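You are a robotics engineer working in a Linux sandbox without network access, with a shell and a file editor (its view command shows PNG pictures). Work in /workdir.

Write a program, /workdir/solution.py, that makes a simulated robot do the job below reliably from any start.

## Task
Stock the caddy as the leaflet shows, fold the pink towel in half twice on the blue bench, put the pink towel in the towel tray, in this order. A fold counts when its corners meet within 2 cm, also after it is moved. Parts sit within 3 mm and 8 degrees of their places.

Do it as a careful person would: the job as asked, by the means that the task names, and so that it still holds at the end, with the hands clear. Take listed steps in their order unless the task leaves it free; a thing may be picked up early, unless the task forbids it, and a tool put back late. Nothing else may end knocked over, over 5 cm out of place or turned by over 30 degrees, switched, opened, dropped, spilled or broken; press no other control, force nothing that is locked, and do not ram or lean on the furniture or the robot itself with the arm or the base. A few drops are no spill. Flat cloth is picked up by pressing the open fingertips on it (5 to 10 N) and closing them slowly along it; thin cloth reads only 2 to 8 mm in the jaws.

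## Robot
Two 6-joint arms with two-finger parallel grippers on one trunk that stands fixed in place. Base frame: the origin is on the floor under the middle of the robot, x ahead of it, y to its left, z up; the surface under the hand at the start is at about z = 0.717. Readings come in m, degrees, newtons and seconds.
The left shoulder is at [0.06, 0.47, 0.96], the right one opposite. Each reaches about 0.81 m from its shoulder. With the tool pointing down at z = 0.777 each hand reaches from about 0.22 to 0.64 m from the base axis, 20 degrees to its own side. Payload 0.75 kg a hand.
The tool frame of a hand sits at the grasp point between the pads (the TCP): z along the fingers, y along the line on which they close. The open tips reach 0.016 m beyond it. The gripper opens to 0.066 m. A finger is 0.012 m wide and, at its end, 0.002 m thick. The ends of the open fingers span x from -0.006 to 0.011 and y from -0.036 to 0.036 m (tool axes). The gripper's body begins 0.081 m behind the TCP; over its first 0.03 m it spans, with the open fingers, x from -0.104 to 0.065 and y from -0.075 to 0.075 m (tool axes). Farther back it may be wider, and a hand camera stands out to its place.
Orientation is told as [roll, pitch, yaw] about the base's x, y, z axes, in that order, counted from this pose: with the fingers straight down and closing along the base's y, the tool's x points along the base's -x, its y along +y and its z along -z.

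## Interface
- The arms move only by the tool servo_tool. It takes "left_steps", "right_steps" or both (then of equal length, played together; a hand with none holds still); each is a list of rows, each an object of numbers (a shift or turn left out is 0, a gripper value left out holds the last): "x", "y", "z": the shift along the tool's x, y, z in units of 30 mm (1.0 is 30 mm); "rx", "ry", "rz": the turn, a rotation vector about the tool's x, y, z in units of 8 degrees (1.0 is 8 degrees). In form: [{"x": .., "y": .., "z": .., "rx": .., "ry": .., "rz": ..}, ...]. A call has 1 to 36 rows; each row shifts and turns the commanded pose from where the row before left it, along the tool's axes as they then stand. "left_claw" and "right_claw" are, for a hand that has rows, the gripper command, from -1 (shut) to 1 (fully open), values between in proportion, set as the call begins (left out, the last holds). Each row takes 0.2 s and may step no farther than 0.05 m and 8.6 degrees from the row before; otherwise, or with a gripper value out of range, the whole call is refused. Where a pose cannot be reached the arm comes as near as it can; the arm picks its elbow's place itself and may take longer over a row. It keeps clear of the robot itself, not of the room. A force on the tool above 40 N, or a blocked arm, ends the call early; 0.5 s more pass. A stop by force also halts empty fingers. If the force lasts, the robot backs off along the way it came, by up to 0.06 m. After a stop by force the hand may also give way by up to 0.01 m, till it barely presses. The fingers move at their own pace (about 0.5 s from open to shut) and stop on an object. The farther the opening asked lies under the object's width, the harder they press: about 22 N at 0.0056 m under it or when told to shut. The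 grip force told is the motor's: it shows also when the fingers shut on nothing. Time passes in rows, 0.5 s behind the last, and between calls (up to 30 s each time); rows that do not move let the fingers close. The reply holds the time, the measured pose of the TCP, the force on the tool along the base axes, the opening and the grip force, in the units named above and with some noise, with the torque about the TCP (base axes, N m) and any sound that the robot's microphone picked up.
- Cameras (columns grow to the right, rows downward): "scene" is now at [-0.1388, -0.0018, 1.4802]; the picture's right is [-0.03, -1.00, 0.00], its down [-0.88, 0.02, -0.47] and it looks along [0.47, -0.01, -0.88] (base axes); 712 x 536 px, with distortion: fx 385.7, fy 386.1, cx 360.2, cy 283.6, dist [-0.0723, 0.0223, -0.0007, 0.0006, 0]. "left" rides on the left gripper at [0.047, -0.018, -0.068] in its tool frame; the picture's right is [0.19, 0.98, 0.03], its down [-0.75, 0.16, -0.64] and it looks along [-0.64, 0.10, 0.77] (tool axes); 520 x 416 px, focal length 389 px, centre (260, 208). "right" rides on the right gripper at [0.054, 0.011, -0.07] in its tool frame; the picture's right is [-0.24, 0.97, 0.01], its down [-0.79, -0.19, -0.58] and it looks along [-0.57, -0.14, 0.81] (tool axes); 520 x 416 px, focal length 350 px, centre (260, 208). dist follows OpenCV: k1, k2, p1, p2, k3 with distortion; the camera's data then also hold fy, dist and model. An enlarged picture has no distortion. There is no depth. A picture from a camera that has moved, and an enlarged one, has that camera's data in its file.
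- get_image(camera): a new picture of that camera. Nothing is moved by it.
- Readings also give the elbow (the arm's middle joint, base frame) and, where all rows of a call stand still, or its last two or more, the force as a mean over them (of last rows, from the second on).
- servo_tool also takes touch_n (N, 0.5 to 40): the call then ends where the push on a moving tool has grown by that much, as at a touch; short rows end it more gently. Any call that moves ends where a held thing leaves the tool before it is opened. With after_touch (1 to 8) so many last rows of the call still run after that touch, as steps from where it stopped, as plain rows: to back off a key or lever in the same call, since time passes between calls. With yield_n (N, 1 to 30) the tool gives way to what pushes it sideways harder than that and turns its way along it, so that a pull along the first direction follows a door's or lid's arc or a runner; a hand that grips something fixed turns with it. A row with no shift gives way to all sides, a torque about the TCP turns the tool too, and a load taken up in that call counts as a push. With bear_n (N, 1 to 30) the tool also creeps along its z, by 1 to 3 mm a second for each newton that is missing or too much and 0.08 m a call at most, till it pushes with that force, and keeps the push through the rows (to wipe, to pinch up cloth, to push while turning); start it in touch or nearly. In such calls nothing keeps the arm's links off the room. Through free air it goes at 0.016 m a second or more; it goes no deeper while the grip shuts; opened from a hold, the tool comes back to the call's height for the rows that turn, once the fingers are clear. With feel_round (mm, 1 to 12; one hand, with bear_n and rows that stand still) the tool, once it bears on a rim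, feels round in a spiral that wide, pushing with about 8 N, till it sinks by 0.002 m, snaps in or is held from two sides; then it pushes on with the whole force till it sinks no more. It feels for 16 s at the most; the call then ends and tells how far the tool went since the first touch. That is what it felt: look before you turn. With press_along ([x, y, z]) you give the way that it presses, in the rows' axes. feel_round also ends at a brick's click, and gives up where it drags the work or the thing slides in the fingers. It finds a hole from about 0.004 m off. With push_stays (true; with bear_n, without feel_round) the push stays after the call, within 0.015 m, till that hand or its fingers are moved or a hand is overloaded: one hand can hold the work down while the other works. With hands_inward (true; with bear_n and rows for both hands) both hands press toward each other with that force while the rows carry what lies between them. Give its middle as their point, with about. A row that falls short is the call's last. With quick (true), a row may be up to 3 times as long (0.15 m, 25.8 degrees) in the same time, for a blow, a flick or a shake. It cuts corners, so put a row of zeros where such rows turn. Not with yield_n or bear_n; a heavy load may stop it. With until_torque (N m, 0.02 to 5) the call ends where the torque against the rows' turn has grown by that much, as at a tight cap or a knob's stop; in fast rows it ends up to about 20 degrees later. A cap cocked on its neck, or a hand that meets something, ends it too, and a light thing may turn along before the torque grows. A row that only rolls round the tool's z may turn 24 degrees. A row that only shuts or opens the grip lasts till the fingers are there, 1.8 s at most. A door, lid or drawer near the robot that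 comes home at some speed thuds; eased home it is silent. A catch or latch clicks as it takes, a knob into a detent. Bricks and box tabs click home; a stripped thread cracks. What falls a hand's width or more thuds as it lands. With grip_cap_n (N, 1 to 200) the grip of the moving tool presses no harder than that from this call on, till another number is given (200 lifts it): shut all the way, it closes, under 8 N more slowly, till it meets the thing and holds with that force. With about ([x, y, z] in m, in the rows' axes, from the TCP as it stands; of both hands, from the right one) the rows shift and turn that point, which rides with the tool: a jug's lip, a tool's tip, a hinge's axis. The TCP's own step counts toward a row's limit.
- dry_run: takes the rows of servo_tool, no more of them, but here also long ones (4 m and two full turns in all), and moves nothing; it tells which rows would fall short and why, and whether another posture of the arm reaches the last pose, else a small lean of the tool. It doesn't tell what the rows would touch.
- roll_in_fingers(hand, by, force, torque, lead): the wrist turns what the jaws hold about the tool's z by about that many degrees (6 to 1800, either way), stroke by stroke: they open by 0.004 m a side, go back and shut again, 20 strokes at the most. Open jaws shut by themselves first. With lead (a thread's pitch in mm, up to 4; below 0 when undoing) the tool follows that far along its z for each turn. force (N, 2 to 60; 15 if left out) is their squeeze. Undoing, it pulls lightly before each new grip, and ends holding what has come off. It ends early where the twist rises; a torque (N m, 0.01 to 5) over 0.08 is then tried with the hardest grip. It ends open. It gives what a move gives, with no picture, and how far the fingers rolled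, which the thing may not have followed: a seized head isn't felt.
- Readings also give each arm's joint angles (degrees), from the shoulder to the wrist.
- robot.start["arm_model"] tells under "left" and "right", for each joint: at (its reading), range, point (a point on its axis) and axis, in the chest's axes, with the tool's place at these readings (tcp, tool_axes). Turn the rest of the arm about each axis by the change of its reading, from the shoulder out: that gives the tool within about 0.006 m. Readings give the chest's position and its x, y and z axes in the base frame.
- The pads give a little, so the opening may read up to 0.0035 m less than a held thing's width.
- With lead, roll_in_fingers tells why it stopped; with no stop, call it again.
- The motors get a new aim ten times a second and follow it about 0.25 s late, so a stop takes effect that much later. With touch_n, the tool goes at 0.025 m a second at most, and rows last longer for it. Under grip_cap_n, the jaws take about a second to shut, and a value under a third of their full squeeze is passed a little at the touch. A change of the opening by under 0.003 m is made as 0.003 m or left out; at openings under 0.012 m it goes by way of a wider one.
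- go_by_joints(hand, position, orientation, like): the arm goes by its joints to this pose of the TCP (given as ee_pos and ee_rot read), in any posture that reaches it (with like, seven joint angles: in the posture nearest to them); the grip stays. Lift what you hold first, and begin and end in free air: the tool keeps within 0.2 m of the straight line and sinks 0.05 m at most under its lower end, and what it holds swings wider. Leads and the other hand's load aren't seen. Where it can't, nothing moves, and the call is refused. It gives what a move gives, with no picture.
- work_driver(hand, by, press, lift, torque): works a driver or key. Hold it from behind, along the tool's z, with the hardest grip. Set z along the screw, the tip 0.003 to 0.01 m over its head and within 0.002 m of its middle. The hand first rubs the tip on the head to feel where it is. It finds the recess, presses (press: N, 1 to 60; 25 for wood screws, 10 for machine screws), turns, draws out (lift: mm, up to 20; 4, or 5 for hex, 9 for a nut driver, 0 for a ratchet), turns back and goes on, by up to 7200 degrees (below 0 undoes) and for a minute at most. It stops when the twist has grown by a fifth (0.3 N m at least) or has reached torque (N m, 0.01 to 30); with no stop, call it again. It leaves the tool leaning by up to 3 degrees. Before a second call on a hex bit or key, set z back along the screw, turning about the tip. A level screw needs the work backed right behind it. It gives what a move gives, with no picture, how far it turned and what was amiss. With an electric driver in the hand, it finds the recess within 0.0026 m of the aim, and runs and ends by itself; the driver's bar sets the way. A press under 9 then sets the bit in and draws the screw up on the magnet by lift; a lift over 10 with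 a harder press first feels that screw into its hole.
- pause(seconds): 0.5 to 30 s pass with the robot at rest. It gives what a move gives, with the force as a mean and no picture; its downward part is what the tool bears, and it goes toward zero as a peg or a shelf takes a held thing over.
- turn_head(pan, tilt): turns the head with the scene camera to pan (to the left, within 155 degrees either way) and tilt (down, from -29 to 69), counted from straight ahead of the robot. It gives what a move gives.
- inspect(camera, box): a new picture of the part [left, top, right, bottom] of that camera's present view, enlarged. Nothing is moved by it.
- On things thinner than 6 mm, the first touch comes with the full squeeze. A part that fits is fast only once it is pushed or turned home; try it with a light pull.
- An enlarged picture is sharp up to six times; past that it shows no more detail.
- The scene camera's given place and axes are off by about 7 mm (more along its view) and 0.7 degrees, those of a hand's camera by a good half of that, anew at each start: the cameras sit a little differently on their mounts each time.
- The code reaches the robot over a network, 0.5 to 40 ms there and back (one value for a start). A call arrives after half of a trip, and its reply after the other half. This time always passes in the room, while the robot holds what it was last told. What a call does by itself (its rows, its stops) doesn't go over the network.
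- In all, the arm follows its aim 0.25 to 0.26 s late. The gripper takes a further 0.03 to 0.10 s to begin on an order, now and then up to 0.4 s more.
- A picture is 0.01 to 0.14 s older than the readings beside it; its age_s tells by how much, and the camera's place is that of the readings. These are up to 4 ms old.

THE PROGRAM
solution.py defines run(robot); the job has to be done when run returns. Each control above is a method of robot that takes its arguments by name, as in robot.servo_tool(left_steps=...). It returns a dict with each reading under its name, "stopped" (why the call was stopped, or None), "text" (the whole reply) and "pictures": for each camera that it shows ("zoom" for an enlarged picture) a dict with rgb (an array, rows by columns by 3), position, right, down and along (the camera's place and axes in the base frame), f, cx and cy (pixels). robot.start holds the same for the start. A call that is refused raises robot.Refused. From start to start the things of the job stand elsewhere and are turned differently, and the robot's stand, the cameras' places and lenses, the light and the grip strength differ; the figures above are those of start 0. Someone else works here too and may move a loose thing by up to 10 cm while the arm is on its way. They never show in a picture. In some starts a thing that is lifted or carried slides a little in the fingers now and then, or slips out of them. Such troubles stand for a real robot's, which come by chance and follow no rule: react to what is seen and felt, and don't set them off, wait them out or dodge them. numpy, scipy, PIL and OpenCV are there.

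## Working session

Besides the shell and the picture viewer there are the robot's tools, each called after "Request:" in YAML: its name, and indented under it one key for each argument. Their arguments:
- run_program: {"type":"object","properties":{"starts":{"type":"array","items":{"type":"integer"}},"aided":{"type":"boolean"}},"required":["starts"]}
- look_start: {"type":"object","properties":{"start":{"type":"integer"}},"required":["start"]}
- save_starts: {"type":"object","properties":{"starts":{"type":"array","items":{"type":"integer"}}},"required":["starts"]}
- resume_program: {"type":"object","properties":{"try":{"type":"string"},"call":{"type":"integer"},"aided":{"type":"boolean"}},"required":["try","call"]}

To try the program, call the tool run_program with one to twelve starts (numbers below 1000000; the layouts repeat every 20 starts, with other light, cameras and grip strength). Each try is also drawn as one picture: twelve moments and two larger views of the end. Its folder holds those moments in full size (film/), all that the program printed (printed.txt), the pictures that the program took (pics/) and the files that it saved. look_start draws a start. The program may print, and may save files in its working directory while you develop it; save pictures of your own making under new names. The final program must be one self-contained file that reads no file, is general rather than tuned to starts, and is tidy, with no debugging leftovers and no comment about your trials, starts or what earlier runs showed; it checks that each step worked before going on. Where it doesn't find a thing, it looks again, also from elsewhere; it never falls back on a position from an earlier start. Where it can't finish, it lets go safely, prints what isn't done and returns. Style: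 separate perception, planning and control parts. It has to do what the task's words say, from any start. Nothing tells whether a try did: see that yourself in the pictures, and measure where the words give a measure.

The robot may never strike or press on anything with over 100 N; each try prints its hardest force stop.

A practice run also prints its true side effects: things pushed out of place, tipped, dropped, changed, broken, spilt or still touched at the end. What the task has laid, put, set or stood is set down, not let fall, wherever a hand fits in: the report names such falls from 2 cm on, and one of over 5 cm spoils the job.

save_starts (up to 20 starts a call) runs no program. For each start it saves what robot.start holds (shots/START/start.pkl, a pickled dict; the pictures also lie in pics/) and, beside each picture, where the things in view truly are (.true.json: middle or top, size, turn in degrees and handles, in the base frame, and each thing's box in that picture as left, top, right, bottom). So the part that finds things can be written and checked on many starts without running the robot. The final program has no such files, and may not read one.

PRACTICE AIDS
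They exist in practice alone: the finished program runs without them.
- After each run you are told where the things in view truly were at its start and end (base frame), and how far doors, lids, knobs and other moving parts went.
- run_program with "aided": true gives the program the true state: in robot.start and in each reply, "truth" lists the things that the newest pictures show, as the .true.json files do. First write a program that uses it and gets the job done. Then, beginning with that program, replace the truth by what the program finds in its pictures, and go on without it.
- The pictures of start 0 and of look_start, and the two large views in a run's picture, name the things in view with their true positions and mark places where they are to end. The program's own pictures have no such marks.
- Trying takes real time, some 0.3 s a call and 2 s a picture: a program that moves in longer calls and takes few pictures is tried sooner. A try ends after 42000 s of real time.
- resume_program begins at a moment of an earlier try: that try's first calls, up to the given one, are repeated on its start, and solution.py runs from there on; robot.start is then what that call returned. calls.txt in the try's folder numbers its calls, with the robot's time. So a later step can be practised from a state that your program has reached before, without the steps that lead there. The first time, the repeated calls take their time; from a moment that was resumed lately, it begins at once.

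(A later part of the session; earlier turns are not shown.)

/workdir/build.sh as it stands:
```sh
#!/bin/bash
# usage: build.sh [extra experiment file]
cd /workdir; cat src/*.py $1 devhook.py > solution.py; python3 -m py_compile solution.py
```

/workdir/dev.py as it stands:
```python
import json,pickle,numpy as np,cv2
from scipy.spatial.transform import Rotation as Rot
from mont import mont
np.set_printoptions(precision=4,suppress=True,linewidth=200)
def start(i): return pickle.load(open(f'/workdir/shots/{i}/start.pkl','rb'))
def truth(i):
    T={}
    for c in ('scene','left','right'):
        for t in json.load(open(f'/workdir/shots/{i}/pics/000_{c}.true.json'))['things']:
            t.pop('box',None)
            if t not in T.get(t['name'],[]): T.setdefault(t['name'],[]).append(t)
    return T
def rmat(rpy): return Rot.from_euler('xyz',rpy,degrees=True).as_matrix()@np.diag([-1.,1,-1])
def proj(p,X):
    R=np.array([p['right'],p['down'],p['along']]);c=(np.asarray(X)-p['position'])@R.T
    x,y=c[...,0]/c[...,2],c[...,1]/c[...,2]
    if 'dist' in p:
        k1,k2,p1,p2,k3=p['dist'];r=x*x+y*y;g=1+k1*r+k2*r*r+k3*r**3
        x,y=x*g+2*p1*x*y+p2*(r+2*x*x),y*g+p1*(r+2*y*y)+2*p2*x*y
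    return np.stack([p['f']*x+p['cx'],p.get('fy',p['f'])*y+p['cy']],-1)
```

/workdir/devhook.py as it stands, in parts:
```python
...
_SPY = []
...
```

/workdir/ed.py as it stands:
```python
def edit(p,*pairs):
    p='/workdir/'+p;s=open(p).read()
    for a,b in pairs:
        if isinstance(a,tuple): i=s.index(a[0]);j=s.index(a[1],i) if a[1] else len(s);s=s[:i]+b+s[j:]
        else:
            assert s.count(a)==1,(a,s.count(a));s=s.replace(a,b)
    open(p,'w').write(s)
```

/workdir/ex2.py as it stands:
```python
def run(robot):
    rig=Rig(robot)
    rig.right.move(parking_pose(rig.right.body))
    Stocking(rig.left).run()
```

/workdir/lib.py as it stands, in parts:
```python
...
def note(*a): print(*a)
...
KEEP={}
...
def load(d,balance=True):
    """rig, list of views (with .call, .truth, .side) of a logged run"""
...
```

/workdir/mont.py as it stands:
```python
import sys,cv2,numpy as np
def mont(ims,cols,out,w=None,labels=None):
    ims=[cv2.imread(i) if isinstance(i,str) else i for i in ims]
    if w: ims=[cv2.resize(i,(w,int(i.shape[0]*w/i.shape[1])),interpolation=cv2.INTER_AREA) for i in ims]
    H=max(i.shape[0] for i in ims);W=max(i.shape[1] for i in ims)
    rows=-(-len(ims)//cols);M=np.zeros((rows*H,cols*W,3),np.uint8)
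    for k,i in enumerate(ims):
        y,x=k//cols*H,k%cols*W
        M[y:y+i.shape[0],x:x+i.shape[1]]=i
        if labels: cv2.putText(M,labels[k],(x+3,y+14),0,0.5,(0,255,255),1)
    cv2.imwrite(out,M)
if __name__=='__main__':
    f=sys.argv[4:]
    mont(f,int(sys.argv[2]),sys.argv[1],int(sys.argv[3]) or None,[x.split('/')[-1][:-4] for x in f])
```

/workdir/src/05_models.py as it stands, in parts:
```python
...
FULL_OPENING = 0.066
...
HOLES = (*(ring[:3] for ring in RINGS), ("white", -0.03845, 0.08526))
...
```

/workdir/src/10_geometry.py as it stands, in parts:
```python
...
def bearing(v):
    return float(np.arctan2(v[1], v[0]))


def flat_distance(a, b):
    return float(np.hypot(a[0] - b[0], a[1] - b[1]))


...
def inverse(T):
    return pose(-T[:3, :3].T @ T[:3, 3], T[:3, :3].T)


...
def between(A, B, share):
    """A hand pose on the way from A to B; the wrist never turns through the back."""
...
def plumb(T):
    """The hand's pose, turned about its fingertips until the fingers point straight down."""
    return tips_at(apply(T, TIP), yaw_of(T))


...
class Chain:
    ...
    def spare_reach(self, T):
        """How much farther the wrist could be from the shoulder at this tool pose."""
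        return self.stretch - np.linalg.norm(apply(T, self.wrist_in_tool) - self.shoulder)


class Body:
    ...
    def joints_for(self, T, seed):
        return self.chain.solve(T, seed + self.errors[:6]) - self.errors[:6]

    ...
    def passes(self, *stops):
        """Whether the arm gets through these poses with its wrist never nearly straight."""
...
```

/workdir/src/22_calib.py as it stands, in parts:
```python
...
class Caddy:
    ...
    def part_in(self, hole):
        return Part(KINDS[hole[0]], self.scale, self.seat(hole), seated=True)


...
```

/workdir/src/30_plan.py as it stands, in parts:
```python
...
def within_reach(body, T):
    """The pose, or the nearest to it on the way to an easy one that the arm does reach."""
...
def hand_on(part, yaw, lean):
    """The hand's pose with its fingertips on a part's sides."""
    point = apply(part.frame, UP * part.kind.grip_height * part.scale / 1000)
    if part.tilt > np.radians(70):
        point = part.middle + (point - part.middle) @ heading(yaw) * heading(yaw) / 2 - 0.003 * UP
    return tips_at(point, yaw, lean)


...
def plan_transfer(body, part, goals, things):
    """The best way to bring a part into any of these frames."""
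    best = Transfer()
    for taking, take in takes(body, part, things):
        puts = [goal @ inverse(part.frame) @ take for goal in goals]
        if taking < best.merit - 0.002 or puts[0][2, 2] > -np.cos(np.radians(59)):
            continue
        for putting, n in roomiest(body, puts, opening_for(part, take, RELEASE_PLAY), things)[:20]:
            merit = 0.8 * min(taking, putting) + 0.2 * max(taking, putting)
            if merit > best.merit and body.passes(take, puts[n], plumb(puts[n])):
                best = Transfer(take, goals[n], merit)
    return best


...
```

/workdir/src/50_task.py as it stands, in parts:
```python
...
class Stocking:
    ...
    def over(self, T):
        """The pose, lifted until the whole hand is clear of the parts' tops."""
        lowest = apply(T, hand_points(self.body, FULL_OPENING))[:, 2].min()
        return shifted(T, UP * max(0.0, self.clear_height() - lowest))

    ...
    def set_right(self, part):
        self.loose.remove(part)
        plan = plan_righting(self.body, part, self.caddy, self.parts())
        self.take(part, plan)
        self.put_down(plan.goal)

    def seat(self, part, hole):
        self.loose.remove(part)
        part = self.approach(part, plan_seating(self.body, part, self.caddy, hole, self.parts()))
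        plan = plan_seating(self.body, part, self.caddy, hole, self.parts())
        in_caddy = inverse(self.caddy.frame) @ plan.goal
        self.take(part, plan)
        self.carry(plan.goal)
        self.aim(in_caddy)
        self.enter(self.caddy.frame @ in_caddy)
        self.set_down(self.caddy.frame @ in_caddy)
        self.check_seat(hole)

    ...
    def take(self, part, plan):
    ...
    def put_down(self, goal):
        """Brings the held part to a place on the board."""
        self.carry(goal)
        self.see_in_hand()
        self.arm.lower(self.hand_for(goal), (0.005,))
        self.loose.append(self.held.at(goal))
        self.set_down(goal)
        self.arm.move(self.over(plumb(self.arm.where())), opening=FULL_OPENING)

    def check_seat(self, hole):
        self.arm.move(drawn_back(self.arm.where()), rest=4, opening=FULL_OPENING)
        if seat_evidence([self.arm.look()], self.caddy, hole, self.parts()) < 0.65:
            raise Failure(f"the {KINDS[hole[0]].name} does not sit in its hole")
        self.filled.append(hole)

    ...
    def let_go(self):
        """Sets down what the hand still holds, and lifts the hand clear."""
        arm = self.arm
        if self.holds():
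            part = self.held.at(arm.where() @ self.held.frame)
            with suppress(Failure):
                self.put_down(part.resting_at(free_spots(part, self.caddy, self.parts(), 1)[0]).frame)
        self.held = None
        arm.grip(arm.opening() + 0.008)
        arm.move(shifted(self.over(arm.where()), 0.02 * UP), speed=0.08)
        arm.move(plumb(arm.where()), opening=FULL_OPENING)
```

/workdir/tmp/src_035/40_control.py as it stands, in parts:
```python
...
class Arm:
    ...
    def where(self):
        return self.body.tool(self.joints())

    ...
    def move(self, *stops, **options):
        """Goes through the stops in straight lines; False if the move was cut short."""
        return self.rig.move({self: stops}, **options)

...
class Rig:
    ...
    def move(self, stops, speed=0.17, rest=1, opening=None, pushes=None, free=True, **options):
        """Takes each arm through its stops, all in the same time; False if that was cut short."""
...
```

```bash
cd /workdir && cat src/24_parts.py
```

```text
# ======================================================================
# Perception: the parts
# ======================================================================

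# How far edges are sought in the rounds of a fit whose first guess is rough.
WIDE_SPANS = (0.005, 0.003, 0.002, 0.001)


@dataclass(eq=False)
class Part:
    """A part; its frame lies in the middle of its foot."""
    kind: Kind
    scale: float
    frame: np.ndarray
    seated: bool = False

    @property
    def foot(self):
        return self.frame[:3, 3]

    @property
    def size(self):
        across = 2 * (self.kind.radius + np.array(self.kind.core))
        return np.r_[across, self.kind.profile[-1][0]] * self.scale / 1000

    @property
    def height(self):
        return self.size[2]

    @property
    def middle(self):
        return apply(self.frame, UP * self.height / 2)

    @property
    def heart(self):
        """The point on its axis that the edges seen from above fix best."""
        return apply(self.frame, UP * 0.75 * self.height)

    @property
    def tilt(self):
        return float(np.arccos(np.clip(self.frame[2, 2], -1, 1)))

    def width(self, hand):
        """The part's width along a hand's closing line."""
        return self.size[np.abs(hand[:3, 1] @ self.frame[:3, :3]).argmax()]

    def turned_to(self, rotation):
        """The part in this attitude, its middle where it is."""
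        return self.at(pose(self.middle - rotation @ UP * self.height / 2, rotation))

    def resting_at(self, point):
        """The part with its middle over the point, and its lowest point level with it."""
        return self.at(shifted(self.frame, point - at_height(self.middle, self.hull()[:, 2].min())))

    def at(self, frame):
        return replace(self, frame=frame)

    def hoops(self):
        """Points round the part at each height of its profile, in its own frame."""
        core, outward = cross_section(self.kind.core)
        return np.array([core + radius * outward + height * UP
                         for height, radius, _ in self.kind.profile]) * self.scale / 1000

    def hull(self):
        return apply(self.frame, self.hoops()).reshape(-1, 3)

    def distance_to(self, points):
        """How far points are from the part's bounding prism; negative inside it."""
        local = apply(inverse(self.frame), points) * 1000 / self.scale
        beside = np.linalg.norm(np.maximum(np.abs(local[..., :2]) - self.kind.core, 0), axis=-1)
        half = self.kind.profile[-1][0] / 2
        beyond = np.abs(local[..., 2] - half) - half
        return np.maximum(beside - self.kind.radius, beyond) * self.scale / 1000


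@dataclass
class Fit:
    """A part as fitted to pictures: how many edge points were sought and how many agree."""
    part: Part
    agreeing: int
    sought: int

    @property
    def share(self):
        return self.agreeing / (self.sought + 15)


def without(things, thing):
    return [other for other in things if other is not thing]


@lru_cache(None)
def cross_section(half_sides):
    """Points round a core rectangle, or a core point, and the way outward from each."""
    if not any(half_sides):
        return np.zeros((60, 3)), circle(60)
    corners = np.array([[1, -1, 0], [1, 1, 0], [-1, 1, 0], [-1, -1, 0]]) * [*half_sides, 0]
    core, angles = [], []
    for side in range(4):
        end = corners[(side + 1) % 4]
        core += [*np.linspace(corners[side], end, 8 if side % 2 else 14), end, end, end]
        angles += [side] * (8 if side % 2 else 14) + [side + 0.25, side + 0.5, side + 0.75]
    return np.array(core), np.array([heading(a * np.pi / 2) for a in angles])


@lru_cache(None)
def paint_axis(colour):
    """The direction in RGB along which a colour stands out."""
    if colour == "white":
        return unit(np.ones(3))
    pure = cv2.cvtColor(np.float32([[[HUES[colour][0], 1, 1]]]), cv2.COLOR_HSV2RGB)[0, 0]
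    return unit(pure - pure.mean())


def likeness(hsv, colour):
    """From zero to one: how much a pixel looks like a part of this colour."""
    if colour == "white":
        return np.clip((0.3 - hsv[..., 1]) / 0.1, 0, 1) * np.clip(hsv[..., 2] / 0.15 - 1, 0, 1)
    least = 0.4 if colour == "blue" else 0.2
    return (hue_match(hsv, HUES[colour][0], 1.2 * HUES[colour][1])
            * np.clip((hsv[..., 1] - least) / 0.2, 0, 1) * (hsv[..., 2] > 0.08))


def expected_edges(part, view):
    """Points and tangents (part frame) where the part's colour would end, seen from this view."""
    hoops = part.hoops()
    outward = cross_section(part.kind.core)[1]
    around = np.cross(UP, outward)
    eye = apply(inverse(part.frame), view.camera[:3, 3])
    normals = [-UP + 0 * outward, *np.cross(around, np.diff(hoops, axis=0)), UP + 0 * outward]
    faces = [((eye - hoop) * normal).sum(1) > 0 for hoop, normal in zip([*hoops, hoops[-1]], normals)]
    shows = [look for _, _, look in part.kind.profile] + [PAINT]
    painted = [face & (look == PAINT) for face, look in zip(faces, shows)]
    points, tangents = [], []
    for level, hoop in enumerate(hoops):
        ends = painted[level] != painted[level + 1]
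        points.append(hoop[ends])
        tangents.append(around[ends])
        if level and shows[level] == PAINT:
            for n in np.flatnonzero(faces[level] != np.roll(faces[level], 1)):
                rise = hoop[n] - hoops[level - 1, n]
                count = int(rise[2] / 0.0025)
                points.append(hoop[n] - rise * (np.arange(count)[:, None] + 0.5) / max(count, 1))
                tangents.append(np.tile(unit(rise), (count, 1)))
    return np.concatenate(points), np.concatenate(tangents)


def sketch(part, view, others):
    """What each pixel should show: the part's paint, something else, or nothing certain."""
    drawing = np.full(view.clear.shape, LABEL, np.uint8)
    hoops = apply(part.frame, part.hoops())
    eye = view.camera[:3, 3]
    levels = sorted(range(1, len(hoops)),
                    key=lambda n: -np.linalg.norm(hoops[n - 1:n + 1].mean((0, 1)) - eye))
    nearer = [o for o in others if flat_distance(o.middle, eye) < flat_distance(part.middle, eye)]
    for other in others:
        view.paint(drawing, other.hull(), GLASS)
    if part.seated:
        core, outward = cross_section(part.kind.core)
        ring = (core + (part.kind.radius + 6) * outward) / 1000 + UP * HOLE_DEPTH
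        view.paint(drawing, apply(part.frame, ring * part.scale), GLASS)
    for level in levels:
        view.paint(drawing, hoops[level - 1:level + 1].reshape(-1, 3), part.kind.profile[level][2])
    for other in nearer:
        view.paint(drawing, other.hull(), GLASS)
    drawing[view.clear == 0] = GLASS
    return drawing


def pick(image, pixels):
    """The nearest pixels of an image; outside it, those of its border."""
    u, v = np.moveaxis(np.round(np.clip(pixels, 0, np.subtract(image.shape[1::-1], 1))), -1, 0)
    return image[v.astype(int), u.astype(int)]


def visible_edges(part, view, others):
    """The expected edges that nothing hides, with normals that point away from the paint."""
    points, tangents = expected_edges(part, view)
    pixels, normals = view.across(apply(part.frame, points), tangents @ part.frame[:3, :3].T)
    drawing = sketch(part, view, others)
    behind, ahead = pick(drawing, pixels - 3 * normals), pick(drawing, pixels + 3 * normals)
    normals = np.where((ahead == PAINT)[:, None], -normals, normals)
    seen = (behind + ahead == PAINT + LABEL) & (points[:, 2] >= part.seated * HOLE_DEPTH * part.scale)
    edges = [(points[seen], pixels[seen], normals[seen])]
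    if part.kind.bore and apply(inverse(part.frame), view.camera[:3, 3])[2] > part.height:
        points = circle(60) * part.kind.bore * part.scale / 1000 + UP * part.height
        pixels, normals = view.across(apply(part.frame, points),
                                      np.cross(circle(60), UP) @ part.frame[:3, :3].T)
        seen = (pick(drawing, pixels + 3 * normals) == PAINT) & (pick(drawing, pixels) == PAINT)
        edges.append((points[seen], pixels[seen], normals[seen]))
    return [np.concatenate(column) for column in zip(*edges)]


def trace_part(part, view, others, span):
    """Edge points (part frame) found within span metres, their pixels and normals, and how
    many were looked for."""
    points, pixels, normals = visible_edges(part, view, others)
    if not len(points):
        return points, pixels, normals, 0
    reach = 1.5 + span * view.focal / np.linalg.norm(part.foot - view.camera[:3, 3])
    steps = np.arange(-reach - 6, reach + 3, 0.5)
    rgb = sample(view.rgb, pixels[:, None] + normals[:, None] * steps[:, None])
    slope = -ndimage.gaussian_filter1d(rgb, 2, axis=1, order=1)
    fading = slope @ paint_axis(part.kind.colour)
    change = np.linalg.norm(slope, axis=2) + 1e-6
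    strength = np.hypot(fading, 0.6 * change) * np.clip(0.3 + 5 * fading / change, 0, 1)
    alike = likeness(to_hsv(rgb), part.kind.colour)
    inside = np.roll(ndimage.maximum_filter1d(alike, 11, axis=1), 7, axis=1)
    at = (strength * inside * np.exp(-0.5 * (steps / reach) ** 2))[:, 12:-6].argmax(1) + 12
    rows = np.arange(len(at))
    good = ((strength[rows, at] > 1.0) & (inside[rows, at] > 0.3)
            & (strength[rows, at] >= np.maximum(strength[rows, at - 2], strength[rows, at + 2])))
    pixels = pixels + normals * (steps[0] + 0.5 * summit(strength, at))[:, None]
    return points[good], pixels[good], normals[good], len(points)


def fit_part(part, views, freedom, others=(), spans=(0.005, 0.002, 0.001)):
    """Moves a part (freedom: the likely shift and turn along its own axes) onto its edges."""
    freedom, start, z = np.asarray(freedom, float), part.frame, np.zeros(6)
    middle = pose(UP * part.height * 0.75)

    def frame_for(z):
        return start @ middle @ twist(z * freedom) @ inverse(middle)

    for span in spans:
        traces = [trace_part(part, view, others, span) for view in views]

        def misses(z):
            return np.concatenate([
                ((view.project(apply(frame_for(z), points)) - pixels) * normals).sum(1)
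                / (0.3 + 0.15 * span * view.focal / np.linalg.norm(start[:3, 3] - view.camera[:3, 3]))
                for view, (points, pixels, normals, _) in zip(views, traces)])

        z = least_squares(lambda z: np.r_[softened(misses(z), 1.5), 3 * z], z, xtol=1e-3, ftol=1e-4).x
        part = part.at(frame_for(z))
    return Fit(part, int(np.sum(np.abs(misses(z)) < 2.5)), sum(trace[3] for trace in traces))


def standing_freedom(kind):
    return [0.01, 0.01, 0.001, 0, 0, 0.3 if any(kind.core) else 0]


def fallen_freedom(kind):
    return np.array([0.01, 0.01, 0.01, 0.3, 0.3, 0.3 if any(kind.core) else 0])


def centred(held):
    """A part (tool frame) as the shut jaws have squared it between them."""
    axes, across = held.frame[:3, :3], held.frame[1, :3]
    most = np.abs(across).argmax()
    pressed = unit(axes @ (across * (np.eye(3)[most] if any(held.kind.core) or most == 2 else [1, 1, 0])))
    held = held.turned_to(turn(np.cross(pressed, [0, 1, 0])) @ axes)
    return held.at(shifted(held.frame, [0, -held.middle[1], 0]))


def fit_held_part(held, view, others):
    """Where a part sits in the fingers now (tool frame); it may have slid or swung in them."""
    freedom = [0.003, 0.003, 0.004, 0.04, 0.04, 0.02 * any(held.kind.core)]
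    best, best_merit = held, 0.3
    for ahead, swing, down in product((0, 0.006, -0.006), (0, 0.2, -0.2), (0, 0.005, 0.01)):
        slid = pose(TIP + [ahead, 0, down], turn([0, swing, 0])) @ pose(-TIP)
        for spans in ((0.0015, 0.001, 0.001), (0.004, 0.002, 0.001, 0.001)):
            fit = fit_part(held.at(view.tool @ slid @ held.frame), [view], freedom, others, spans)
            now = held.at(inverse(view.tool) @ fit.part.frame)
            merit = fit.share - 12 * np.linalg.norm(now.foot - held.foot)
            if merit > best_merit:
                best, best_merit = now, merit
        if best_merit > 0.55:
            break
    note("in hand", round(best_merit, 2), "heart", (best.heart - held.heart) * 1e3, "foot", (best.foot - held.foot) * 1e3, "tilt", np.degrees((view.tool @ best.frame)[:2, 2]))
    return best


def fit_either_way(part, views, others, origin):
    """Fits a fallen part both ways round. If they look alike, its foot is the end nearer to the
    place where it came down."""
    ways = [part]
    if part.tilt > np.radians(75):
        ways.append(part.turned_to(part.frame[:3, :3] @ np.diag([1.0, -1, -1])))
    fits = [fit_part(way, views, fallen_freedom(part.kind), others, WIDE_SPANS)
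            for way in sorted(ways, key=lambda way: flat_distance(way.foot, origin))]
    note("ways", [(f.agreeing, f.sought, mm(f.part.foot), round(np.degrees(f.part.tilt))) for f in fits])
    return max(fits, key=lambda fit: fit.agreeing - 0.5 * fit.sought + 12 * (fit is fits[0]))


def seat_evidence(views, caddy, hole, others):
    """From zero to one: how well the views show this hole's part seated in it."""
    part = caddy.part_in(hole)
    fit = fit_part(part, views, [0.003, 0.003, 0.002, 0, 0, 0.05 * any(part.kind.core)], others, (0.003, 0.001))
    off = fit.part.foot - part.foot
    note("seat", hole[0], fit.agreeing, fit.sought, off * 1e3)
    return fit.agreeing / (fit.sought + 5) * (np.abs(off).max() < 0.004)


def track_caddy(view, caddy, seated, others):
    """The caddy, moved a little onto the rings in this view; None if it is no longer there."""
    free = cv2.erode(view.beside([*seated, *others]), np.ones((15, 15), np.uint8))
    rings = np.array([[x, y, 0] + radius * circle(40) for _, x, y, radius in RINGS])
    sought = np.sum(sample(free, view.project(caddy.point(rings))) > 0.99)
    points, pixels, normals = trace_rings(view, inverse(caddy.frame) @ view.camera, caddy.scale, 4)
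    seen = pick(free, pixels) > 0

    def frame_for(z):
        return caddy.frame @ pose([0.002 * z[0], 0.002 * z[1], 0], turn(UP * 0.003 * z[2]))

    def misses(z):
        return ((view.project(apply(frame_for(z), points)) - pixels) * normals).sum(1)[seen]

    z = least_squares(lambda z: np.r_[softened(misses(z), 1.5), 4 * z], np.zeros(3)).x
    on_rings = np.sum(np.abs(misses(z)) < 2)
    fits = [fit_part(part, [view], [0.002, 0.002, 0, 0, 0, 0], [*without(seated, part), *others], (0.002,))
            for part in seated]
    agreeing, sought = on_rings + sum(f.agreeing for f in fits), sought + sum(f.sought for f in fits)
    note("caddy", on_rings, agreeing, sought, z * [2, 2, .17])
    if agreeing < 0.35 * (sought - 20):
        return None
    return Caddy(frame_for(z), caddy.scale) if on_rings >= 30 else caddy


class Search:
    """Seeks parts of one kind in several views, apart from the parts that are known."""
    CELL = 0.003

    def __init__(self, kind, views, caddy, known):
        self.model = Part(kind, caddy.scale, np.eye(4))
        self.views, self.caddy, self.known = views, caddy, known
        self.free = [view.beside(known) for view in views]
        # A clear edge of the paint is a step of about one in these.
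        self.paints = [np.maximum(cv2.blur(view.rgb.min(2), (3, 3)), 85) / 35 if kind.colour == "white"
                       else np.float32(2.5 * likeness(view.hsv, kind.colour) * view.hsv[..., 1])
                       for view in views]

    def spots(self, count):
        """The places where the views agree best on a blob of the paint."""
        grids = np.array([plane_grid(self.caddy.frame @ pose([-0.1, -0.06, z]), 0.26, 0.23, self.CELL)
                          for z in np.arange(-0.015, 0.06, 0.012)])
        scores = []
        for grid in grids:
            pixels = [view.project(grid) for view in self.views]
            seen, paint = (
                ndimage.gaussian_filter(sum(map(sample, images, pixels)), 0.3 * self.model.size[:2].mean() / self.CELL)
                for images in (self.free, map(np.multiply, self.free, self.paints)))
            (xx, xy), (_, yy) = map(np.gradient, np.gradient(paint / (seen + 1e-6)))
            scores.append((-(xx + yy) / 2 - np.hypot((xx - yy) / 2, xy)) * np.clip(seen - 0.7, 0, 2))
        return [grids[p] for p in peaks(np.array(scores), (13, 9, 9), 0.002, count)]

    def placed(self, attitude, spot, levels):
        """How clearly, and where near the spot, a part in this attitude rests on one of the levels."""
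        part = self.model.turned_to(attitude).resting_at(at_height(spot, levels[0]))
        shifts = np.array([plane_grid(pose(UP * (level - levels[0])), 0.028, 0.028, 0.0035)
                           for level in levels]).reshape(-1, 3)
        steps, counts = np.zeros(len(shifts)), 30.0
        for view, free, paint in zip(self.views, self.free, self.paints):
            _, pixels, normals = (column[::2] for column in visible_edges(part, view, []))
            if len(pixels):
                pixels = pixels + (view.project(part.middle + shifts) - view.project(part.middle))[:, None]
                out = normals * 0.003 * view.focal / np.linalg.norm(part.middle - view.camera[:3, 3])
                seen = sample(free, pixels + out)
                step = np.clip(sample(paint, pixels - out) - sample(paint, pixels + out), -0.5, 1.0)
                steps, counts = steps + (seen * step).sum(1), counts + seen.sum(1)
        best = np.argmax(steps / counts)
        return (steps / counts)[best], part.at(shifted(part.frame, shifts[best]))

    def best_fits(self, attitudes, spot, levels, freedom, count):
        guesses = sorted((self.placed(attitude, spot, levels) for attitude in attitudes), key=lambda g: -g[0])
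        return [fit_part(part, self.views, freedom, self.known, WIDE_SPANS)
                for score, part in guesses[:count] if score > 0.12]

    def standing(self):
        """Fits of parts that stand on the board."""
        kind = self.model.kind
        return [fit for spot in self.spots(kind.count + 4)
                for fit in self.best_fits(upright_attitudes(kind), spot, [self.caddy.board_height],
                                          standing_freedom(kind), 2)]

    def fallen(self):
        """Fits of parts that stand, lean or lie on the bench, the board or the caddy."""
        kind, fits = self.model.kind, []
        levels = self.caddy.board_height + np.arange(-1, 4) * BOARD_THICKNESS * self.caddy.scale
        for spot in self.spots(kind.count + 2):
            fits += self.best_fits(fallen_attitudes(kind), spot, levels, fallen_freedom(kind), 5)
            for level in levels:
                fits += self.best_fits(upright_attitudes(kind), spot, [level], fallen_freedom(kind) / 4, 1)
        return fits


def upright_attitudes(kind):
    return [turn(UP * yaw) for yaw in np.radians(np.arange(0, 180 if any(kind.core) else 1, 15))]


def fallen_attitudes(kind):
    angles = [(0, tilt, yaw) for tilt, step in ((25, 45), (55, 30), (90, 15)) for yaw in range(0, 360, step)]
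    if any(kind.core):
        angles += [(90, 0, yaw) for yaw in range(0, 180, 15)]
    return list(Rotation.from_euler("xyz", angles, degrees=True).as_matrix())


def find_parts(views, caddy, wanted, known=()):
    """The wanted parts (a kind may be listed twice), as far as the views show them."""
    parts = []
    kinds = sorted(set(wanted), key=lambda kind: (kind.colour == "white", -kind.profile[-1][0]))
    for (seek, least), kind in product(((Search.standing, 0.55), (Search.fallen, 0.5)), kinds):
        missing = wanted.count(kind) - [part.kind for part in parts].count(kind)
        if not missing:
            continue
        fits = sorted(seek(Search(kind, views, caddy, [*known, *parts])), key=lambda fit: -fit.share)
        note('  cand', seek.__name__, kind.name, [(f.agreeing, f.sought, round(np.degrees(f.part.tilt))) for f in fits[:5]])
        for fit in fits:
            if (missing and fit.share > least and fit.agreeing > 70
                    and all(other.distance_to(fit.part.middle) > 0.004 for other in [*known, *parts])):
                parts.append(fit.part)
                missing -= 1
    return parts
```

```bash
cd /workdir && ./build.sh ex2.py && cat src/20_view.py src/22_calib.py | head -130
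```

```text
# ======================================================================
# Perception: pictures
# ======================================================================

def told_camera(picture):
    axes = np.array([picture["right"], picture["down"], picture["along"]]).T
    return pose(picture["position"], Rotation.from_matrix(axes).as_matrix())


def sample(image, pixels):
    """Bilinear values of an image at a two-dimensional array of pixels; zero outside."""
    pixels = np.clip(pixels, -1e4, 1e4).astype(np.float32)
    return cv2.remap(image, pixels[..., 0], pixels[..., 1], cv2.INTER_LINEAR)


def to_hsv(rgb):
    return cv2.cvtColor(np.asarray(rgb, np.float32) / 255, cv2.COLOR_RGB2HSV)


def hue_match(hsv, hue, tolerance):
    return np.exp(-(wrap(hsv[..., 0] - hue, 360) / tolerance) ** 4)


def plane_grid(frame, half_x, half_y, cell):
    """Points of a level grid round a frame's origin; rows run along its x."""
    x, y = np.meshgrid(np.arange(-half_x, half_x + cell / 2, cell),
                       np.arange(-half_y, half_y + cell / 2, cell), indexing="ij")
    return apply(frame, np.stack([x, y, 0 * x], -1))


def peaks(score, spacing, least, count):
    found = np.argwhere((score == ndimage.maximum_filter(score, spacing)) & (score > least))
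    return [tuple(p) for p in found[np.argsort(-score[tuple(found.T)])[:count]]]


def summit(rows, columns):
    """Where, between its samples, each row has the peak that lies at the given column."""
    r, c = np.arange(len(rows)), np.clip(columns, 1, rows.shape[1] - 2)
    bend = np.minimum(rows[r, c - 1] - 2 * rows[r, c] + rows[r, c + 1], -1e-9)
    return c + np.clip(0.5 * (rows[r, c - 1] - rows[r, c + 1]) / bend, -1, 1)


def softened(misses, scale):
    """Residuals whose squares grow only slowly past the scale, so that outliers count little."""
    return np.sign(misses) * scale * np.sqrt(np.log1p((misses / scale) ** 2))


class View:
    """A picture of a hand's camera, placed by the present calibration of its arm."""

    def __init__(self, picture, body, joints, opening, balance):
        self.rgb = np.asarray(picture["rgb"], np.float32) * np.asarray(balance, np.float32)
        self.glare = cv2.GaussianBlur(np.asarray(picture["rgb"], np.float32), (0, 0), 1.0) > 246
        self.focal = picture["f"]
        self.centre = np.array([picture["cx"], picture["cy"]]) - 0.5
        self.body, self.opening = body, opening
        self.joints = body.chain.solve(told_camera(picture) @ inverse(body.told_mount), joints)
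        self.hsv = to_hsv(cv2.GaussianBlur(self.rgb, (0, 0), 0.7))
        self.place()

    def place(self):
        self.tool = self.body.tool(self.joints)
        self.camera = self.tool @ self.body.mount()
        self.clear = self._beside_fingers()

    def _beside_fingers(self):
        """One where the picture shows the room, zero where it shows the own fingers."""
        covered = np.zeros(self.rgb.shape[:2], np.uint8)
        for side in (-1, 1):
            self.paint(covered, apply(self.tool, finger_corners(self.opening, side)))
        clear = 1 - cv2.dilate(covered, np.ones((7, 7), np.uint8)).astype(np.float32)
        clear[[0, -1]], clear[:, [0, -1]] = 0, 0
        return clear

    def project(self, points, camera=None):
        local = apply(inverse(self.camera if camera is None else camera), points)
        return local[..., :2] / np.maximum(local[..., 2:], 1e-3) * self.focal + self.centre

    def on_level(self, pixels, height):
        """Where the rays of these pixels meet a level plane."""
        local = (np.asarray(pixels, float) - self.centre) / self.focal
        rays = np.concatenate([local, np.ones_like(local[..., :1])], -1) @ self.camera[:3, :3].T
        eye = self.camera[:3, 3]
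        return eye + rays * (height - eye[2]) / np.minimum(rays[..., 2:], -1e-3)

    def paint(self, mask, points, value=1):
        """Fills the outline of a convex solid into a mask."""
        pixels = np.round(np.clip(self.project(points), -2e4, 2e4)).astype(np.int32)
        cv2.fillConvexPoly(mask, cv2.convexHull(pixels), value)

    def beside(self, things):
        """One where neither the fingers nor these things are in the way."""
        free = self.clear.copy()
        for thing in things:
            self.paint(free, thing.hull(), 0)
        return free

    def across(self, points, tangents, camera=None):
        """The pixels of points on an edge, and the edge's normals in the picture."""
        pixels = self.project(points, camera)
        along = unit(self.project(points + 1e-4 * tangents, camera) - pixels)
        return pixels, along[:, ::-1] * [-1, 1]


# ======================================================================
# Perception: the caddy, and the arms' calibration
# ======================================================================

@dataclass
class Caddy:
    frame: np.ndarray
    scale: float

    @property
    def top(self):
        return self.frame[2, 3]

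    @property
    def board_height(self):
        return self.top - CADDY_SIZE[2] * self.scale

    def point(self, local):
        return apply(self.frame, np.asarray(local) * self.scale)

    def hull(self):
        return self.point(np.array(list(product((-0.5, 0.5), (-0.5, 0.5), (-1, 0)))) * CADDY_SIZE)

    def distance_to(self, points):
        """How far points are from the caddy and the board; over them, a few millimetres count as more."""
        local = apply(inverse(self.frame), points)
```

Request:
run_program:
  starts: [1,2]
  aided: true

```text
start 1: the program ran to its end; ended at 351 s after 248 calls; force stops 0; side effects: none; picture: runs/036_start1/film.png
truly, at the start (base frame, m): mouthwash beaker middle [0.411, 0.231, 0.757], turned -82.0 degrees; polish tub middle [0.383, 0.372, 0.742], turned -34.0 degrees; brushing timer middle [0.416, 0.326, 0.756], turned 135.0 degrees; microbrush tube middle [0.313, 0.392, 0.753], turned -116.0 degrees; mixing pot middle [0.254, 0.403, 0.739], turned 116.0 degrees; mixing pot middle [0.288, 0.23, 0.739], turned -44.0 degrees; varnish bottle middle [0.352, 0.331, 0.751], turned -75.0 degrees; varnish bottle middle [0.301, 0.285, 0.751], turned -130.0 degrees; floss dispenser middle [0.236, 0.308, 0.744], turned 64.0 degrees; pink towel middle [0.471, -0.013, 0.716], its own corners [[0.296, 0.123, 0.717], [0.335, -0.177, 0.718], [0.637, -0.144, 0.717], [0.598, 0.157, 0.717]], 100% lying open; blue bench top [0.595, -0.001, 0.714], turned -82.0 degrees; towel tray top [0.499, -0.364, 0.718], turned -90.0 degrees; hygiene caddy middle [0.522, 0.328, 0.733], turned -82.0 degrees; hygiene set-up board middle [0.405, 0.311, 0.717], turned -82.0 degrees; caddy leaflet middle [0.744, 0.081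, 0.844], turned -83.0 degrees; towel tray middle [0.499, -0.364, 0.724], turned -90.0 degrees
truly, at the end (base frame, m): mouthwash beaker middle [0.536, 0.408, 0.766], turned -45.0 degrees; polish tub middle [0.547, 0.345, 0.75], turned 43.0 degrees; brushing timer middle [0.557, 0.292, 0.764], turned 113.0 degrees; microbrush tube middle [0.563, 0.245, 0.761], turned -121.0 degrees; mixing pot middle [0.501, 0.236, 0.747], turned -117.0 degrees; mixing pot middle [0.496, 0.281, 0.747], turned 44.0 degrees; varnish bottle middle [0.481, 0.364, 0.759], turned 43.0 degrees; varnish bottle middle [0.487, 0.324, 0.759], turned -164.0 degrees; floss dispenser middle [0.473, 0.407, 0.752], turned 98.0 degrees; pink towel middle [0.471, -0.013, 0.716], its own corners [[0.296, 0.123, 0.717], [0.335, -0.177, 0.718], [0.637, -0.144, 0.717], [0.598, 0.157, 0.717]], 100% lying open; towel tray top [0.499, -0.364, 0.718], turned -90.0 degrees; hygiene caddy middle [0.522, 0.327, 0.733], turned -82.0 degrees; hygiene set-up board middle [0.405, 0.311, 0.717], turned -82.0 degrees; caddy leaflet middle [0.744, 0.081, 0.844], turned -83.0 degrees; towel tray middle [0.499, -0.364, 0.724], turned -90.0 degrees

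start 2: the program ran to its end; ended at 111 s after 76 calls; force stops 0; side effects: none; picture: runs/036_start2/film.png
truly, at the start (base frame, m): mouthwash beaker middle [0.462, 0.171, 0.756], turned -81.0 degrees; polish tub middle [0.42, 0.311, 0.741], turned -125.0 degrees; brushing timer middle [0.359, 0.335, 0.755], turned -26.0 degrees; microbrush tube middle [0.331, 0.201, 0.752], turned 96.0 degrees; mixing pot middle [0.278, 0.26, 0.738], turned 50.0 degrees; mixing pot middle [0.325, 0.126, 0.738], turned -14.0 degrees; varnish bottle middle [0.403, 0.24, 0.75], turned 178.0 degrees; varnish bottle middle [0.442, 0.253, 0.75], turned -169.0 degrees; floss dispenser middle [0.273, 0.335, 0.743], turned 2.0 degrees; pink towel middle [0.527, -0.074, 0.714], its own corners [[0.349, 0.058, 0.714], [0.394, -0.241, 0.715], [0.694, -0.202, 0.714], [0.65, 0.097, 0.714]], 100% lying open; blue bench top [0.651, -0.059, 0.712], turned -81.0 degrees; towel tray top [0.549, -0.36, 0.716], turned -98.0 degrees; hygiene set-up board middle [0.455, 0.249, 0.716], turned -81.0 degrees; hygiene caddy middle [0.573, 0.267, 0.732], turned -81.0 degrees
truly, at the end (base frame, m): mouthwash beaker middle [0.584, 0.348, 0.764], turned -52.0 degrees; polish tub middle [0.597, 0.286, 0.749], turned -126.0 degrees; brushing timer middle [0.359, 0.335, 0.755], turned -26.0 degrees; microbrush tube middle [0.331, 0.201, 0.752], turned 96.0 degrees; mixing pot middle [0.278, 0.26, 0.738], turned 50.0 degrees; mixing pot middle [0.325, 0.126, 0.738], turned -14.0 degrees; varnish bottle middle [0.403, 0.24, 0.75], turned 178.0 degrees; varnish bottle middle [0.442, 0.253, 0.75], turned -169.0 degrees; floss dispenser middle [0.273, 0.335, 0.743], turned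 2.0 degrees; pink towel middle [0.527, -0.074, 0.714], its own corners [[0.349, 0.058, 0.714], [0.394, -0.241, 0.715], [0.694, -0.202, 0.714], [0.65, 0.097, 0.714]], 100% lying open; blue bench top [0.651, -0.059, 0.712], turned -81.0 degrees; towel tray top [0.549, -0.36, 0.716], turned -98.0 degrees; hygiene set-up board middle [0.455, 0.249, 0.716], turned -81.0 degrees; hygiene caddy middle [0.573, 0.267, 0.732], turned -81.0 degrees; towel tray middle [0.549, -0.36, 0.722], turned -98.0 degrees
func core with signature (n?,k),(k,m?)->(n?,m?) requires 1)
```

```bash
cd /workdir && ls runs | tail -3; grep -v "cand\|seat " runs/036_start1/out.txt | cut -c1-200 | head -80
```

```text
035_start6
036_start1
036_start2
[16 24s] calib 8 0.1975 [-0.0 -0.1 -0.0 2.2 -0.2 -3.3] [2.0 -1.6 4.3 -1.3 8.2 -0.2] 1.001 [520.7 320.6 746.8]
[18 29s] caddy 272 272 272 [0.1 -0.3 -0.0]
[26 39s] BOARD 0 9 []
[26 39s] calib 8 0.4509 [-0.0 -0.1 0.1 2.3 -0.4 -3.6] [1.8 -1.5 4.3 0.1 10.7 0.4] 1.002 [520.4 320.2 745.1]
[26 39s] BOARD 0 9 []
[28 60s] polish tub hover 66 86 [-0.1 0.3 0.2]
[28 60s] PLAN green 9 [array([-90.0, 8.0]), array([-13.0, 8.0])] 0 0
[33 66s] at grasp [0.2 0.1]
[35 70s] way [1.7 -1.3]
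[36 72s] way [2.7 -1.6]
[37 74s] way [2.3 -0.6]
[39 76s] in hand 0.83 heart [-0.4 0.0 0.1] foot [-0.2 0.2 0.1] tilt [0.6 -0.6]
[39 76s] caddy 79 79 81 [0.1 -0.1 -0.0]
[41 77s] in hand 0.84 heart [0.0 0.0 -0.1] foot [0.0 -0.0 -0.1] tilt [-0.0 0.3]
[43 80s] entering [0.5 -0.5 -7.2] [-0.4, 0.4, 1.1]
[44 80s] in hand 0.74 heart [0.0 0.0 0.0] foot [0.1 -0.0 -0.0] tilt [-0.1 0.2]
[45 81s] home [0.3 -0.2 0.0] [-0.3, -0.3, 4.1]
[52 89s] mouthwash beaker hover 120 176 [-0.1 -0.5 0.1]
[52 89s] PLAN blue 12 [array([-40.0, 0.0]), array([-3.0, 0.0])] 0 0
[57 94s] at grasp [0.7 0.9]
[59 98s] way [2.8 -1.8]
[60 101s] way [1.9 -0.3]
[61 104s] way [3.4 -0.5]
[63 105s] in hand 0.72 heart [1.0 0.0 -0.4] foot [0.8 -0.2 -0.4] tilt [-0.2 0.3]
[63 105s] caddy 23 50 49 [0.2 0.3 0.0]
[65 106s] in hand 0.76 heart [0.0 0.0 -0.0] foot [0.0 0.1 -0.0] tilt [-0.5 0.3]
[67 109s] entering [0.7 0.1 -5.9] [0.0, -0.1, 1.5]
[68 109s] in hand 0.75 heart [-0.1 0.1 0.2] foot [-0.1 -0.0 0.2] tilt [0.1 0.2]
[69 110s] home [1.2 0.2 -0.1] [-0.2, 0.6, 0.8]
[76 119s] microbrush tube hover 123 127 [0.3 0.1 -0.0]
[76 119s] PLAN yellow 11 [array([-20.0, 8.0]), array([-23.0, 8.0])] 0 0
[81 125s] at grasp [1.4 -0.1]
[83 128s] way [1.0 0.3]
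[84 130s] way [4.3 -0.9]
[85 134s] way [3.0 0.3]
[86 136s] way [1.7 -0.7]
[87 138s] way [1.4 -1.3]
[89 139s] in hand 0.8 heart [-0.3 0.1 -0.5] foot [-0.1 1.0 -0.5] tilt [-0.0 -1.3]
[89 139s] caddy 36 36 38 [0.1 -0.3 -0.0]
[91 141s] in hand 0.78 heart [-0.1 0.0 0.2] foot [-0.0 0.0 0.2] tilt [-0.1 0.2]
[93 143s] entering [-0.6 0.4 -8.5] [0.5, 0.2, 0.0]
[94 143s] in hand 0.81 heart [-0.0 -0.0 -0.0] foot [0.1 -0.1 -0.0] tilt [0.2 0.1]
[95 144s] home [0.7 0.6 -0.1] [-2.8, 1.0, 4.9]
[102 153s] brushing timer hover 69 83 [0.3 -0.2 -0.6]
[102 153s] PLAN red 11 [array([-20.0, 0.0]), array([-43.0, 0.0])] 0 0
[107 158s] at grasp [0.2 0.3]
[109 161s] way [2.6 -1.1]
[110 164s] way [1.2 -0.1]
[111 166s] way [0.6 -1.9]
[113 167s] in hand 0.74 heart [-0.0 0.2 -0.5] foot [-0.1 -0.7 -0.5] tilt [0.7 0.5]
[113 167s] caddy 30 64 69 [0.1 0.0 0.0]
[115 169s] in hand 0.75 heart [-0.0 0.0 0.1] foot [-0.0 -0.0 0.1] tilt [-0.0 -0.1]
[117 171s] entering [-0.1 0.8 -6.1] [1.5, -1.1, 1.2]
[118 171s] in hand 0.67 heart [0.1 -0.2 -0.3] foot [0.1 -0.0 -0.3] tilt [-0.3 -0.1]
[119 173s] home [1.8 -0.4 0.0] [-2.9, 1.2, 2.9]
[126 186s] floss dispenser hover 82 88 [0.0 -0.2 0.2]
[126 186s] PLAN white 11 [array([-26.0, 0.0]), array([7.0, 0.0])] 0 0
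[131 191s] at grasp [0.4 0.1]
[133 194s] way [1.1 0.1]
[134 197s] way [4.2 -0.8]
[135 199s] way [2.5 1.0]
[136 201s] way [2.2 -0.6]
[138 203s] in hand 0.51 heart [0.4 -0.1 3.1] foot [-1.3 0.5 3.0] tilt [-2.4 -0.8]
[138 203s] caddy 57 134 157 [-0.0 0.6 -0.0]
[140 205s] in hand 0.52 heart [3.2 -1.3 2.1] foot [-1.1 -2.9 1.6] tilt [-7.3 2.1]
[142 209s] entering [3.0 -0.3 -5.5] [-4.0, 1.5, 3.0]
[143 209s] in hand 0.31 heart [-4.2 1.8 10.7] foot [2.8 1.8 11.2] tilt [11.1 1.3]
[144 212s] home [0.3 -1.4 -1.1] [4.2, -1.2, -1.1]
[151 221s] varnish bottle hover 121 131 [-0.4 0.0 0.4]
[151 221s] PLAN orange 9 [array([-40.0, 16.0]), array([77.0, 16.0])] 0 0
[156 227s] at grasp [0.6 -0.4]
[158 230s] way [0.4 -1.1]
[159 235s] way [2.2 -0.4]
[161 236s] in hand 0.8 heart [-1.0 -0.2 0.1] foot [-1.2 0.9 0.2] tilt [1.4 -0.9]
[161 236s] caddy 15 37 38 [0.0 -0.1 0.0]
[163 238s] in hand 0.83 heart [0.0 0.0 -0.0] foot [0.0 0.0 -0.0] tilt [-0.3 0.2]
[165 240s] entering [0.2 -0.4 -7.1] [0.3, 0.0, 1.0]
[166 240s] in hand 0.75 heart [0.0 -0.0 -0.0] foot [0.1 -0.1 -0.0] tilt [-0.1 0.1]
[167 241s] home [-0.2 -0.5 0.5] [-2.6, 0.2, 5.4]
[174 252s] varnish bottle hover 106 125 [-0.2 0.3 0.5]
```

```bash
cd /workdir && tail -5 runs/036_start2/out.txt | cut -c1-600; tail -2 runs/036_start1/out.txt; cat calls.py; cat lib.py; cat replay.py
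```

```text
[69 101s] home [1.1 -0.7 -0.3] [-5.7, 1.4, 1.2]
[74 106s] seat blue 113 119 [0.2 -0.3 -0.3]
[76 112s] brushing timer hover 73 83 [0.6 0.2 -0.2]
[76 112s] EXC ValueError: matmul: Input operand 1 does not have enough dimensions (has 0, gufunc core with signature (n?,k),(k,m?)->(n?,m?) requires 1) [('seat', 'in_caddy = inverse(self.caddy.frame) @ p'), ('work_on', 'self.seat(*plan_step(self.body, self.cad'), ('run', 'self.work_on(self.open_holes())')]
[76 112s] wall 124.7 cpu 20.87
[248 351s] seat white 34 39 [-0.2 -0.9 -0.3]
[248 351s] wall 408.6 cpu 42.85
import sys,pickle,numpy as np
from mont import mont
# usage: calls.py RUN cols width start:call,call ...
ims=[];lab=[]
for a in sys.argv[4:]:
    s,cs=a.split(':');L=pickle.load(open(f'runs/{sys.argv[1]}_start{s}/log.pkl','rb'))
    for c in map(int,cs.split(',')):
        while L['calls'][c-1][0] not in('get_image','inspect'): c-=1
        n,k,r=L['calls'][c-1];im=np.array(list(r['pictures'].values())[0]['rgb'],np.uint8)[:,:,::-1]
        ims.append((im if k['camera']=='scene' else im[::-1,::-1]).copy());lab.append(f'{s}:{c} {k["camera"][0]}')
mont(ims,int(sys.argv[2]),'tmp/m.png',int(sys.argv[3]),lab)
import glob
def note(*a): print(*a)
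def true(n): return []
KEEP={}
for _f in sorted(glob.glob('/workdir/src/*.py')): exec(compile(open(_f).read(),_f,'exec'))
from dev import start,truth,rmat,mont,pickle,json
class FakeRobot:
    def __init__(s,st): s.start=st
def bgr(v): return np.clip(v.rgb,0,255).astype(np.uint8)[:,:,::-1].copy()
def load(d,balance=True):
    """rig, list of views (with .call, .truth, .side) of a logged run"""
    L=pickle.load(open(d+'/log.pkl','rb'));rig=Rig(FakeRobot(L['start']));K=L['keep'];V=[]
    for a in(rig.left,rig.right):
        if a.side in K: a.body.errors=K[a.side]
        if balance and a.side+'_balance' in K: a.balance=K[a.side+'_balance']
    for i,(name,k,r) in enumerate(L['calls']):
        if 'left_ee_pos' in r: rig.state=r
        if name in('get_image','inspect') and k['camera']!='scene':
            v=getattr(rig,k['camera']).view_of(list(r['pictures'].values())[0]);v.call=i+1;v.truth=r.get('truth');v.side=k['camera'];V.append(v)
    return rig,V,(Caddy(*K['caddy']) if 'caddy' in K else None),L
def truth_map(caddy,tr):
    """transform from true base frame to the arm's calibrated frame, by the caddy"""
    t=[t for t in tr if t['name']=='hygiene caddy'][0]
    yaw=bearing(caddy.frame[:3,0]);ty=yaw+wrap(np.radians(t['turn'] if 'turn' in t else t['yaw'])-yaw,np.pi/2)
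    F=pose([t['centre'][0],t['centre'][1],t['centre'][2]+t['size'][2]/2],turn(UP*ty))
    return caddy.frame@inverse(F)
def replay(L,side='left'):
    """(call number, call, reply, commanded joints, read joints) for each servo call"""
    rig=Rig(FakeRobot(L['start']));arm=getattr(rig,side);C=arm.reading();out=[]
    for i,(name,k,r) in enumerate(L['calls']):
        if name!='servo_tool' or side+'_steps' not in k: continue
        for w in k[side+'_steps']: C=C@twist(np.r_[np.array([w[a] for a in 'xyz'])*.03,np.radians([w['r'+a]*8 for a in 'xyz'])])
        rig.state=r;q=arm.joints();out.append((i+1,k,r,arm.body.chain.solve(C,q),q))
        if r['stopped'] or 'out of reach' in r['text']: C=arm.reading()
    return out
def show_fit(part,v,others=(),size=400,span=.001,margin=.25):
    px=v.project(part.hull());c=(px.max(0)+px.min(0))/2;w=(px.max(0)-px.min(0)).max()*(1+margin);k=size/w
    A=np.array([[k,0,size/2-k*c[0]],[0,k,size/2-k*c[1]]]);im=cv2.warpAffine(bgr(v),A,(size,size),flags=cv2.INTER_CUBIC)
    f=lambda p:tuple(np.round(A@[*p,1]).astype(int).tolist())
    for p in v.project(apply(part.frame,expected_edges(part,v)[0])): cv2.circle(im,f(p),1,(255,255,0),-1)
    for p in trace_part(part,v,others,span)[1]: cv2.circle(im,f(p),1,(255,0,255),-1)
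    return im
"""replay.py RUN start : run solution.py against the logged replies (loosely matched)"""
import sys,pickle,runpy,os
L=pickle.load(open(f'/workdir/runs/{sys.argv[1]}_start{sys.argv[2]}/log.pkl','rb'))
class End(BaseException): pass
class R:
    start=L['start'];Refused=type('Refused',(Exception,),{});i=0;last=L['start']
    def servo_tool(s,**k):
        if s.i>=len(L['calls']): raise RuntimeError('END OF LOG')
        if L['calls'][s.i][0]=='servo_tool': s.last=L['calls'][s.i][2];s.i+=1
        return s.last
    def get_image(s,camera,**k):
        while s.i<len(L['calls']) and L['calls'][s.i][1].get('camera')!=camera:
            if L['calls'][s.i][0]=='servo_tool': s.last.update(L['calls'][s.i][2])
            s.i+=1
        if s.i>=len(L['calls']): raise RuntimeError('END OF LOG')
        s.i+=1;return L['calls'][s.i-1][2]
    inspect=get_image
os.makedirs('/workdir/tmp/rp',exist_ok=True);os.chdir('/workdir/tmp/rp')
runpy.run_path('/workdir/solution.py')['run'](R());print(open('out.txt').read())
```

```bash
cd /workdir && cat > an19.py <<'E'
import sys;from lib import *
rig,V,caddy,L=load('runs/036_start2');body=rig.left.body
for hole in HOLES:
    p=caddy.part_in(hole);nat=bearing(p.foot-body.chain.shoulder)
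    row=[]
    for lean in (0,8,16,24,32):
        T=hand_on(p,nat,np.radians(lean));q=body.joints_for(T,body.joints_for(between(body.chain.tool,T,.5),body.chain.home))
        row.append((round(body.chain.spare_reach(T)*1e3),round(np.degrees(q[4])),round(body.chain.spare_reach(plumb(T))*1e3)))
    print(hole[0],round(flat_distance(p.foot,body.chain.shoulder),3),row)
E
python3 an19.py; grep -n "def plan_grip" -A45 tmp/src_035/30_plan.py | head -90
```

```text
blue 0.54 [(61, 69, 61), (91, 55, 61), (121, 41, 61), (150, 28, 61), (177, 14, 61)]
green 0.57 [(32, 73, 32), (62, 57, 32), (92, 43, 32), (120, 29, 32), (147, 15, 32)]
red 0.599 [(2, 90, 2), (32, 68, 2), (62, 52, 2), (91, 37, 2), (118, 23, 2)]
yellow 0.626 [(-24, 99, -24), (6, 77, -24), (36, 57, -24), (65, 41, -24), (92, 26, -24)]
orange 0.502 [(100, 59, 100), (130, 46, 100), (159, 33, 100), (188, 20, 100), (215, 6, 100)]
orange 0.523 [(79, 63, 79), (109, 49, 79), (139, 36, 79), (168, 23, 79), (195, 9, 79)]
purple 0.549 [(54, 67, 54), (84, 53, 54), (113, 39, 54), (142, 25, 54), (168, 12, 54)]
purple 0.577 [(25, 75, 25), (55, 58, 25), (85, 44, 25), (114, 30, 25), (140, 16, 25)]
white 0.48 [(122, 55, 122), (152, 42, 122), (182, 30, 122), (210, 17, 122), (237, 3, 122)]
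```

```bash
cd /workdir && cat > /tmp/e.py <<'E'
from ed import edit
edit('src/30_plan.py',("body.passes(take, puts[n], plumb(puts[n]))","body.passes(take, puts[n])"))
edit('src/50_task.py',("""        in_caddy = inverse(self.caddy.frame) @ plan.goal
        self.take(part, plan)
""","""        self.take(part, plan)
        in_caddy = inverse(self.caddy.frame) @ plan.goal
"""),("self.arm.move(self.over(plumb(self.arm.where())), opening=FULL_OPENING)","self.straighten()"),
("""        arm.move(plumb(arm.where()), opening=FULL_OPENING)
""","""        self.straighten()
"""),("""    def check_seat(self, hole):""","""    def straighten(self):
        self.arm.move(self.over(within_reach(self.body, plumb(self.arm.where()))), opening=FULL_OPENING)

    def check_seat(self, hole):"""))
edit('src/24_parts.py',("""    note("in hand", round""","""    KEEP.setdefault('held',[]).append((len(_SPY[0].calls) if _SPY else 0,held.kind.colour,held.seated,held.frame,best.frame,[(o.kind.colour,o.frame,o.seated) for o in others]))
    note("in hand", round"""))
E
PYTHONPATH=. python3 /tmp/e.py; sed -i 's/^KEEP={}/KEEP={};_SPY=[]/' lib.py; python3 calls.py 036 3 520 1:138,140,143
```

```text
(no output)
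```

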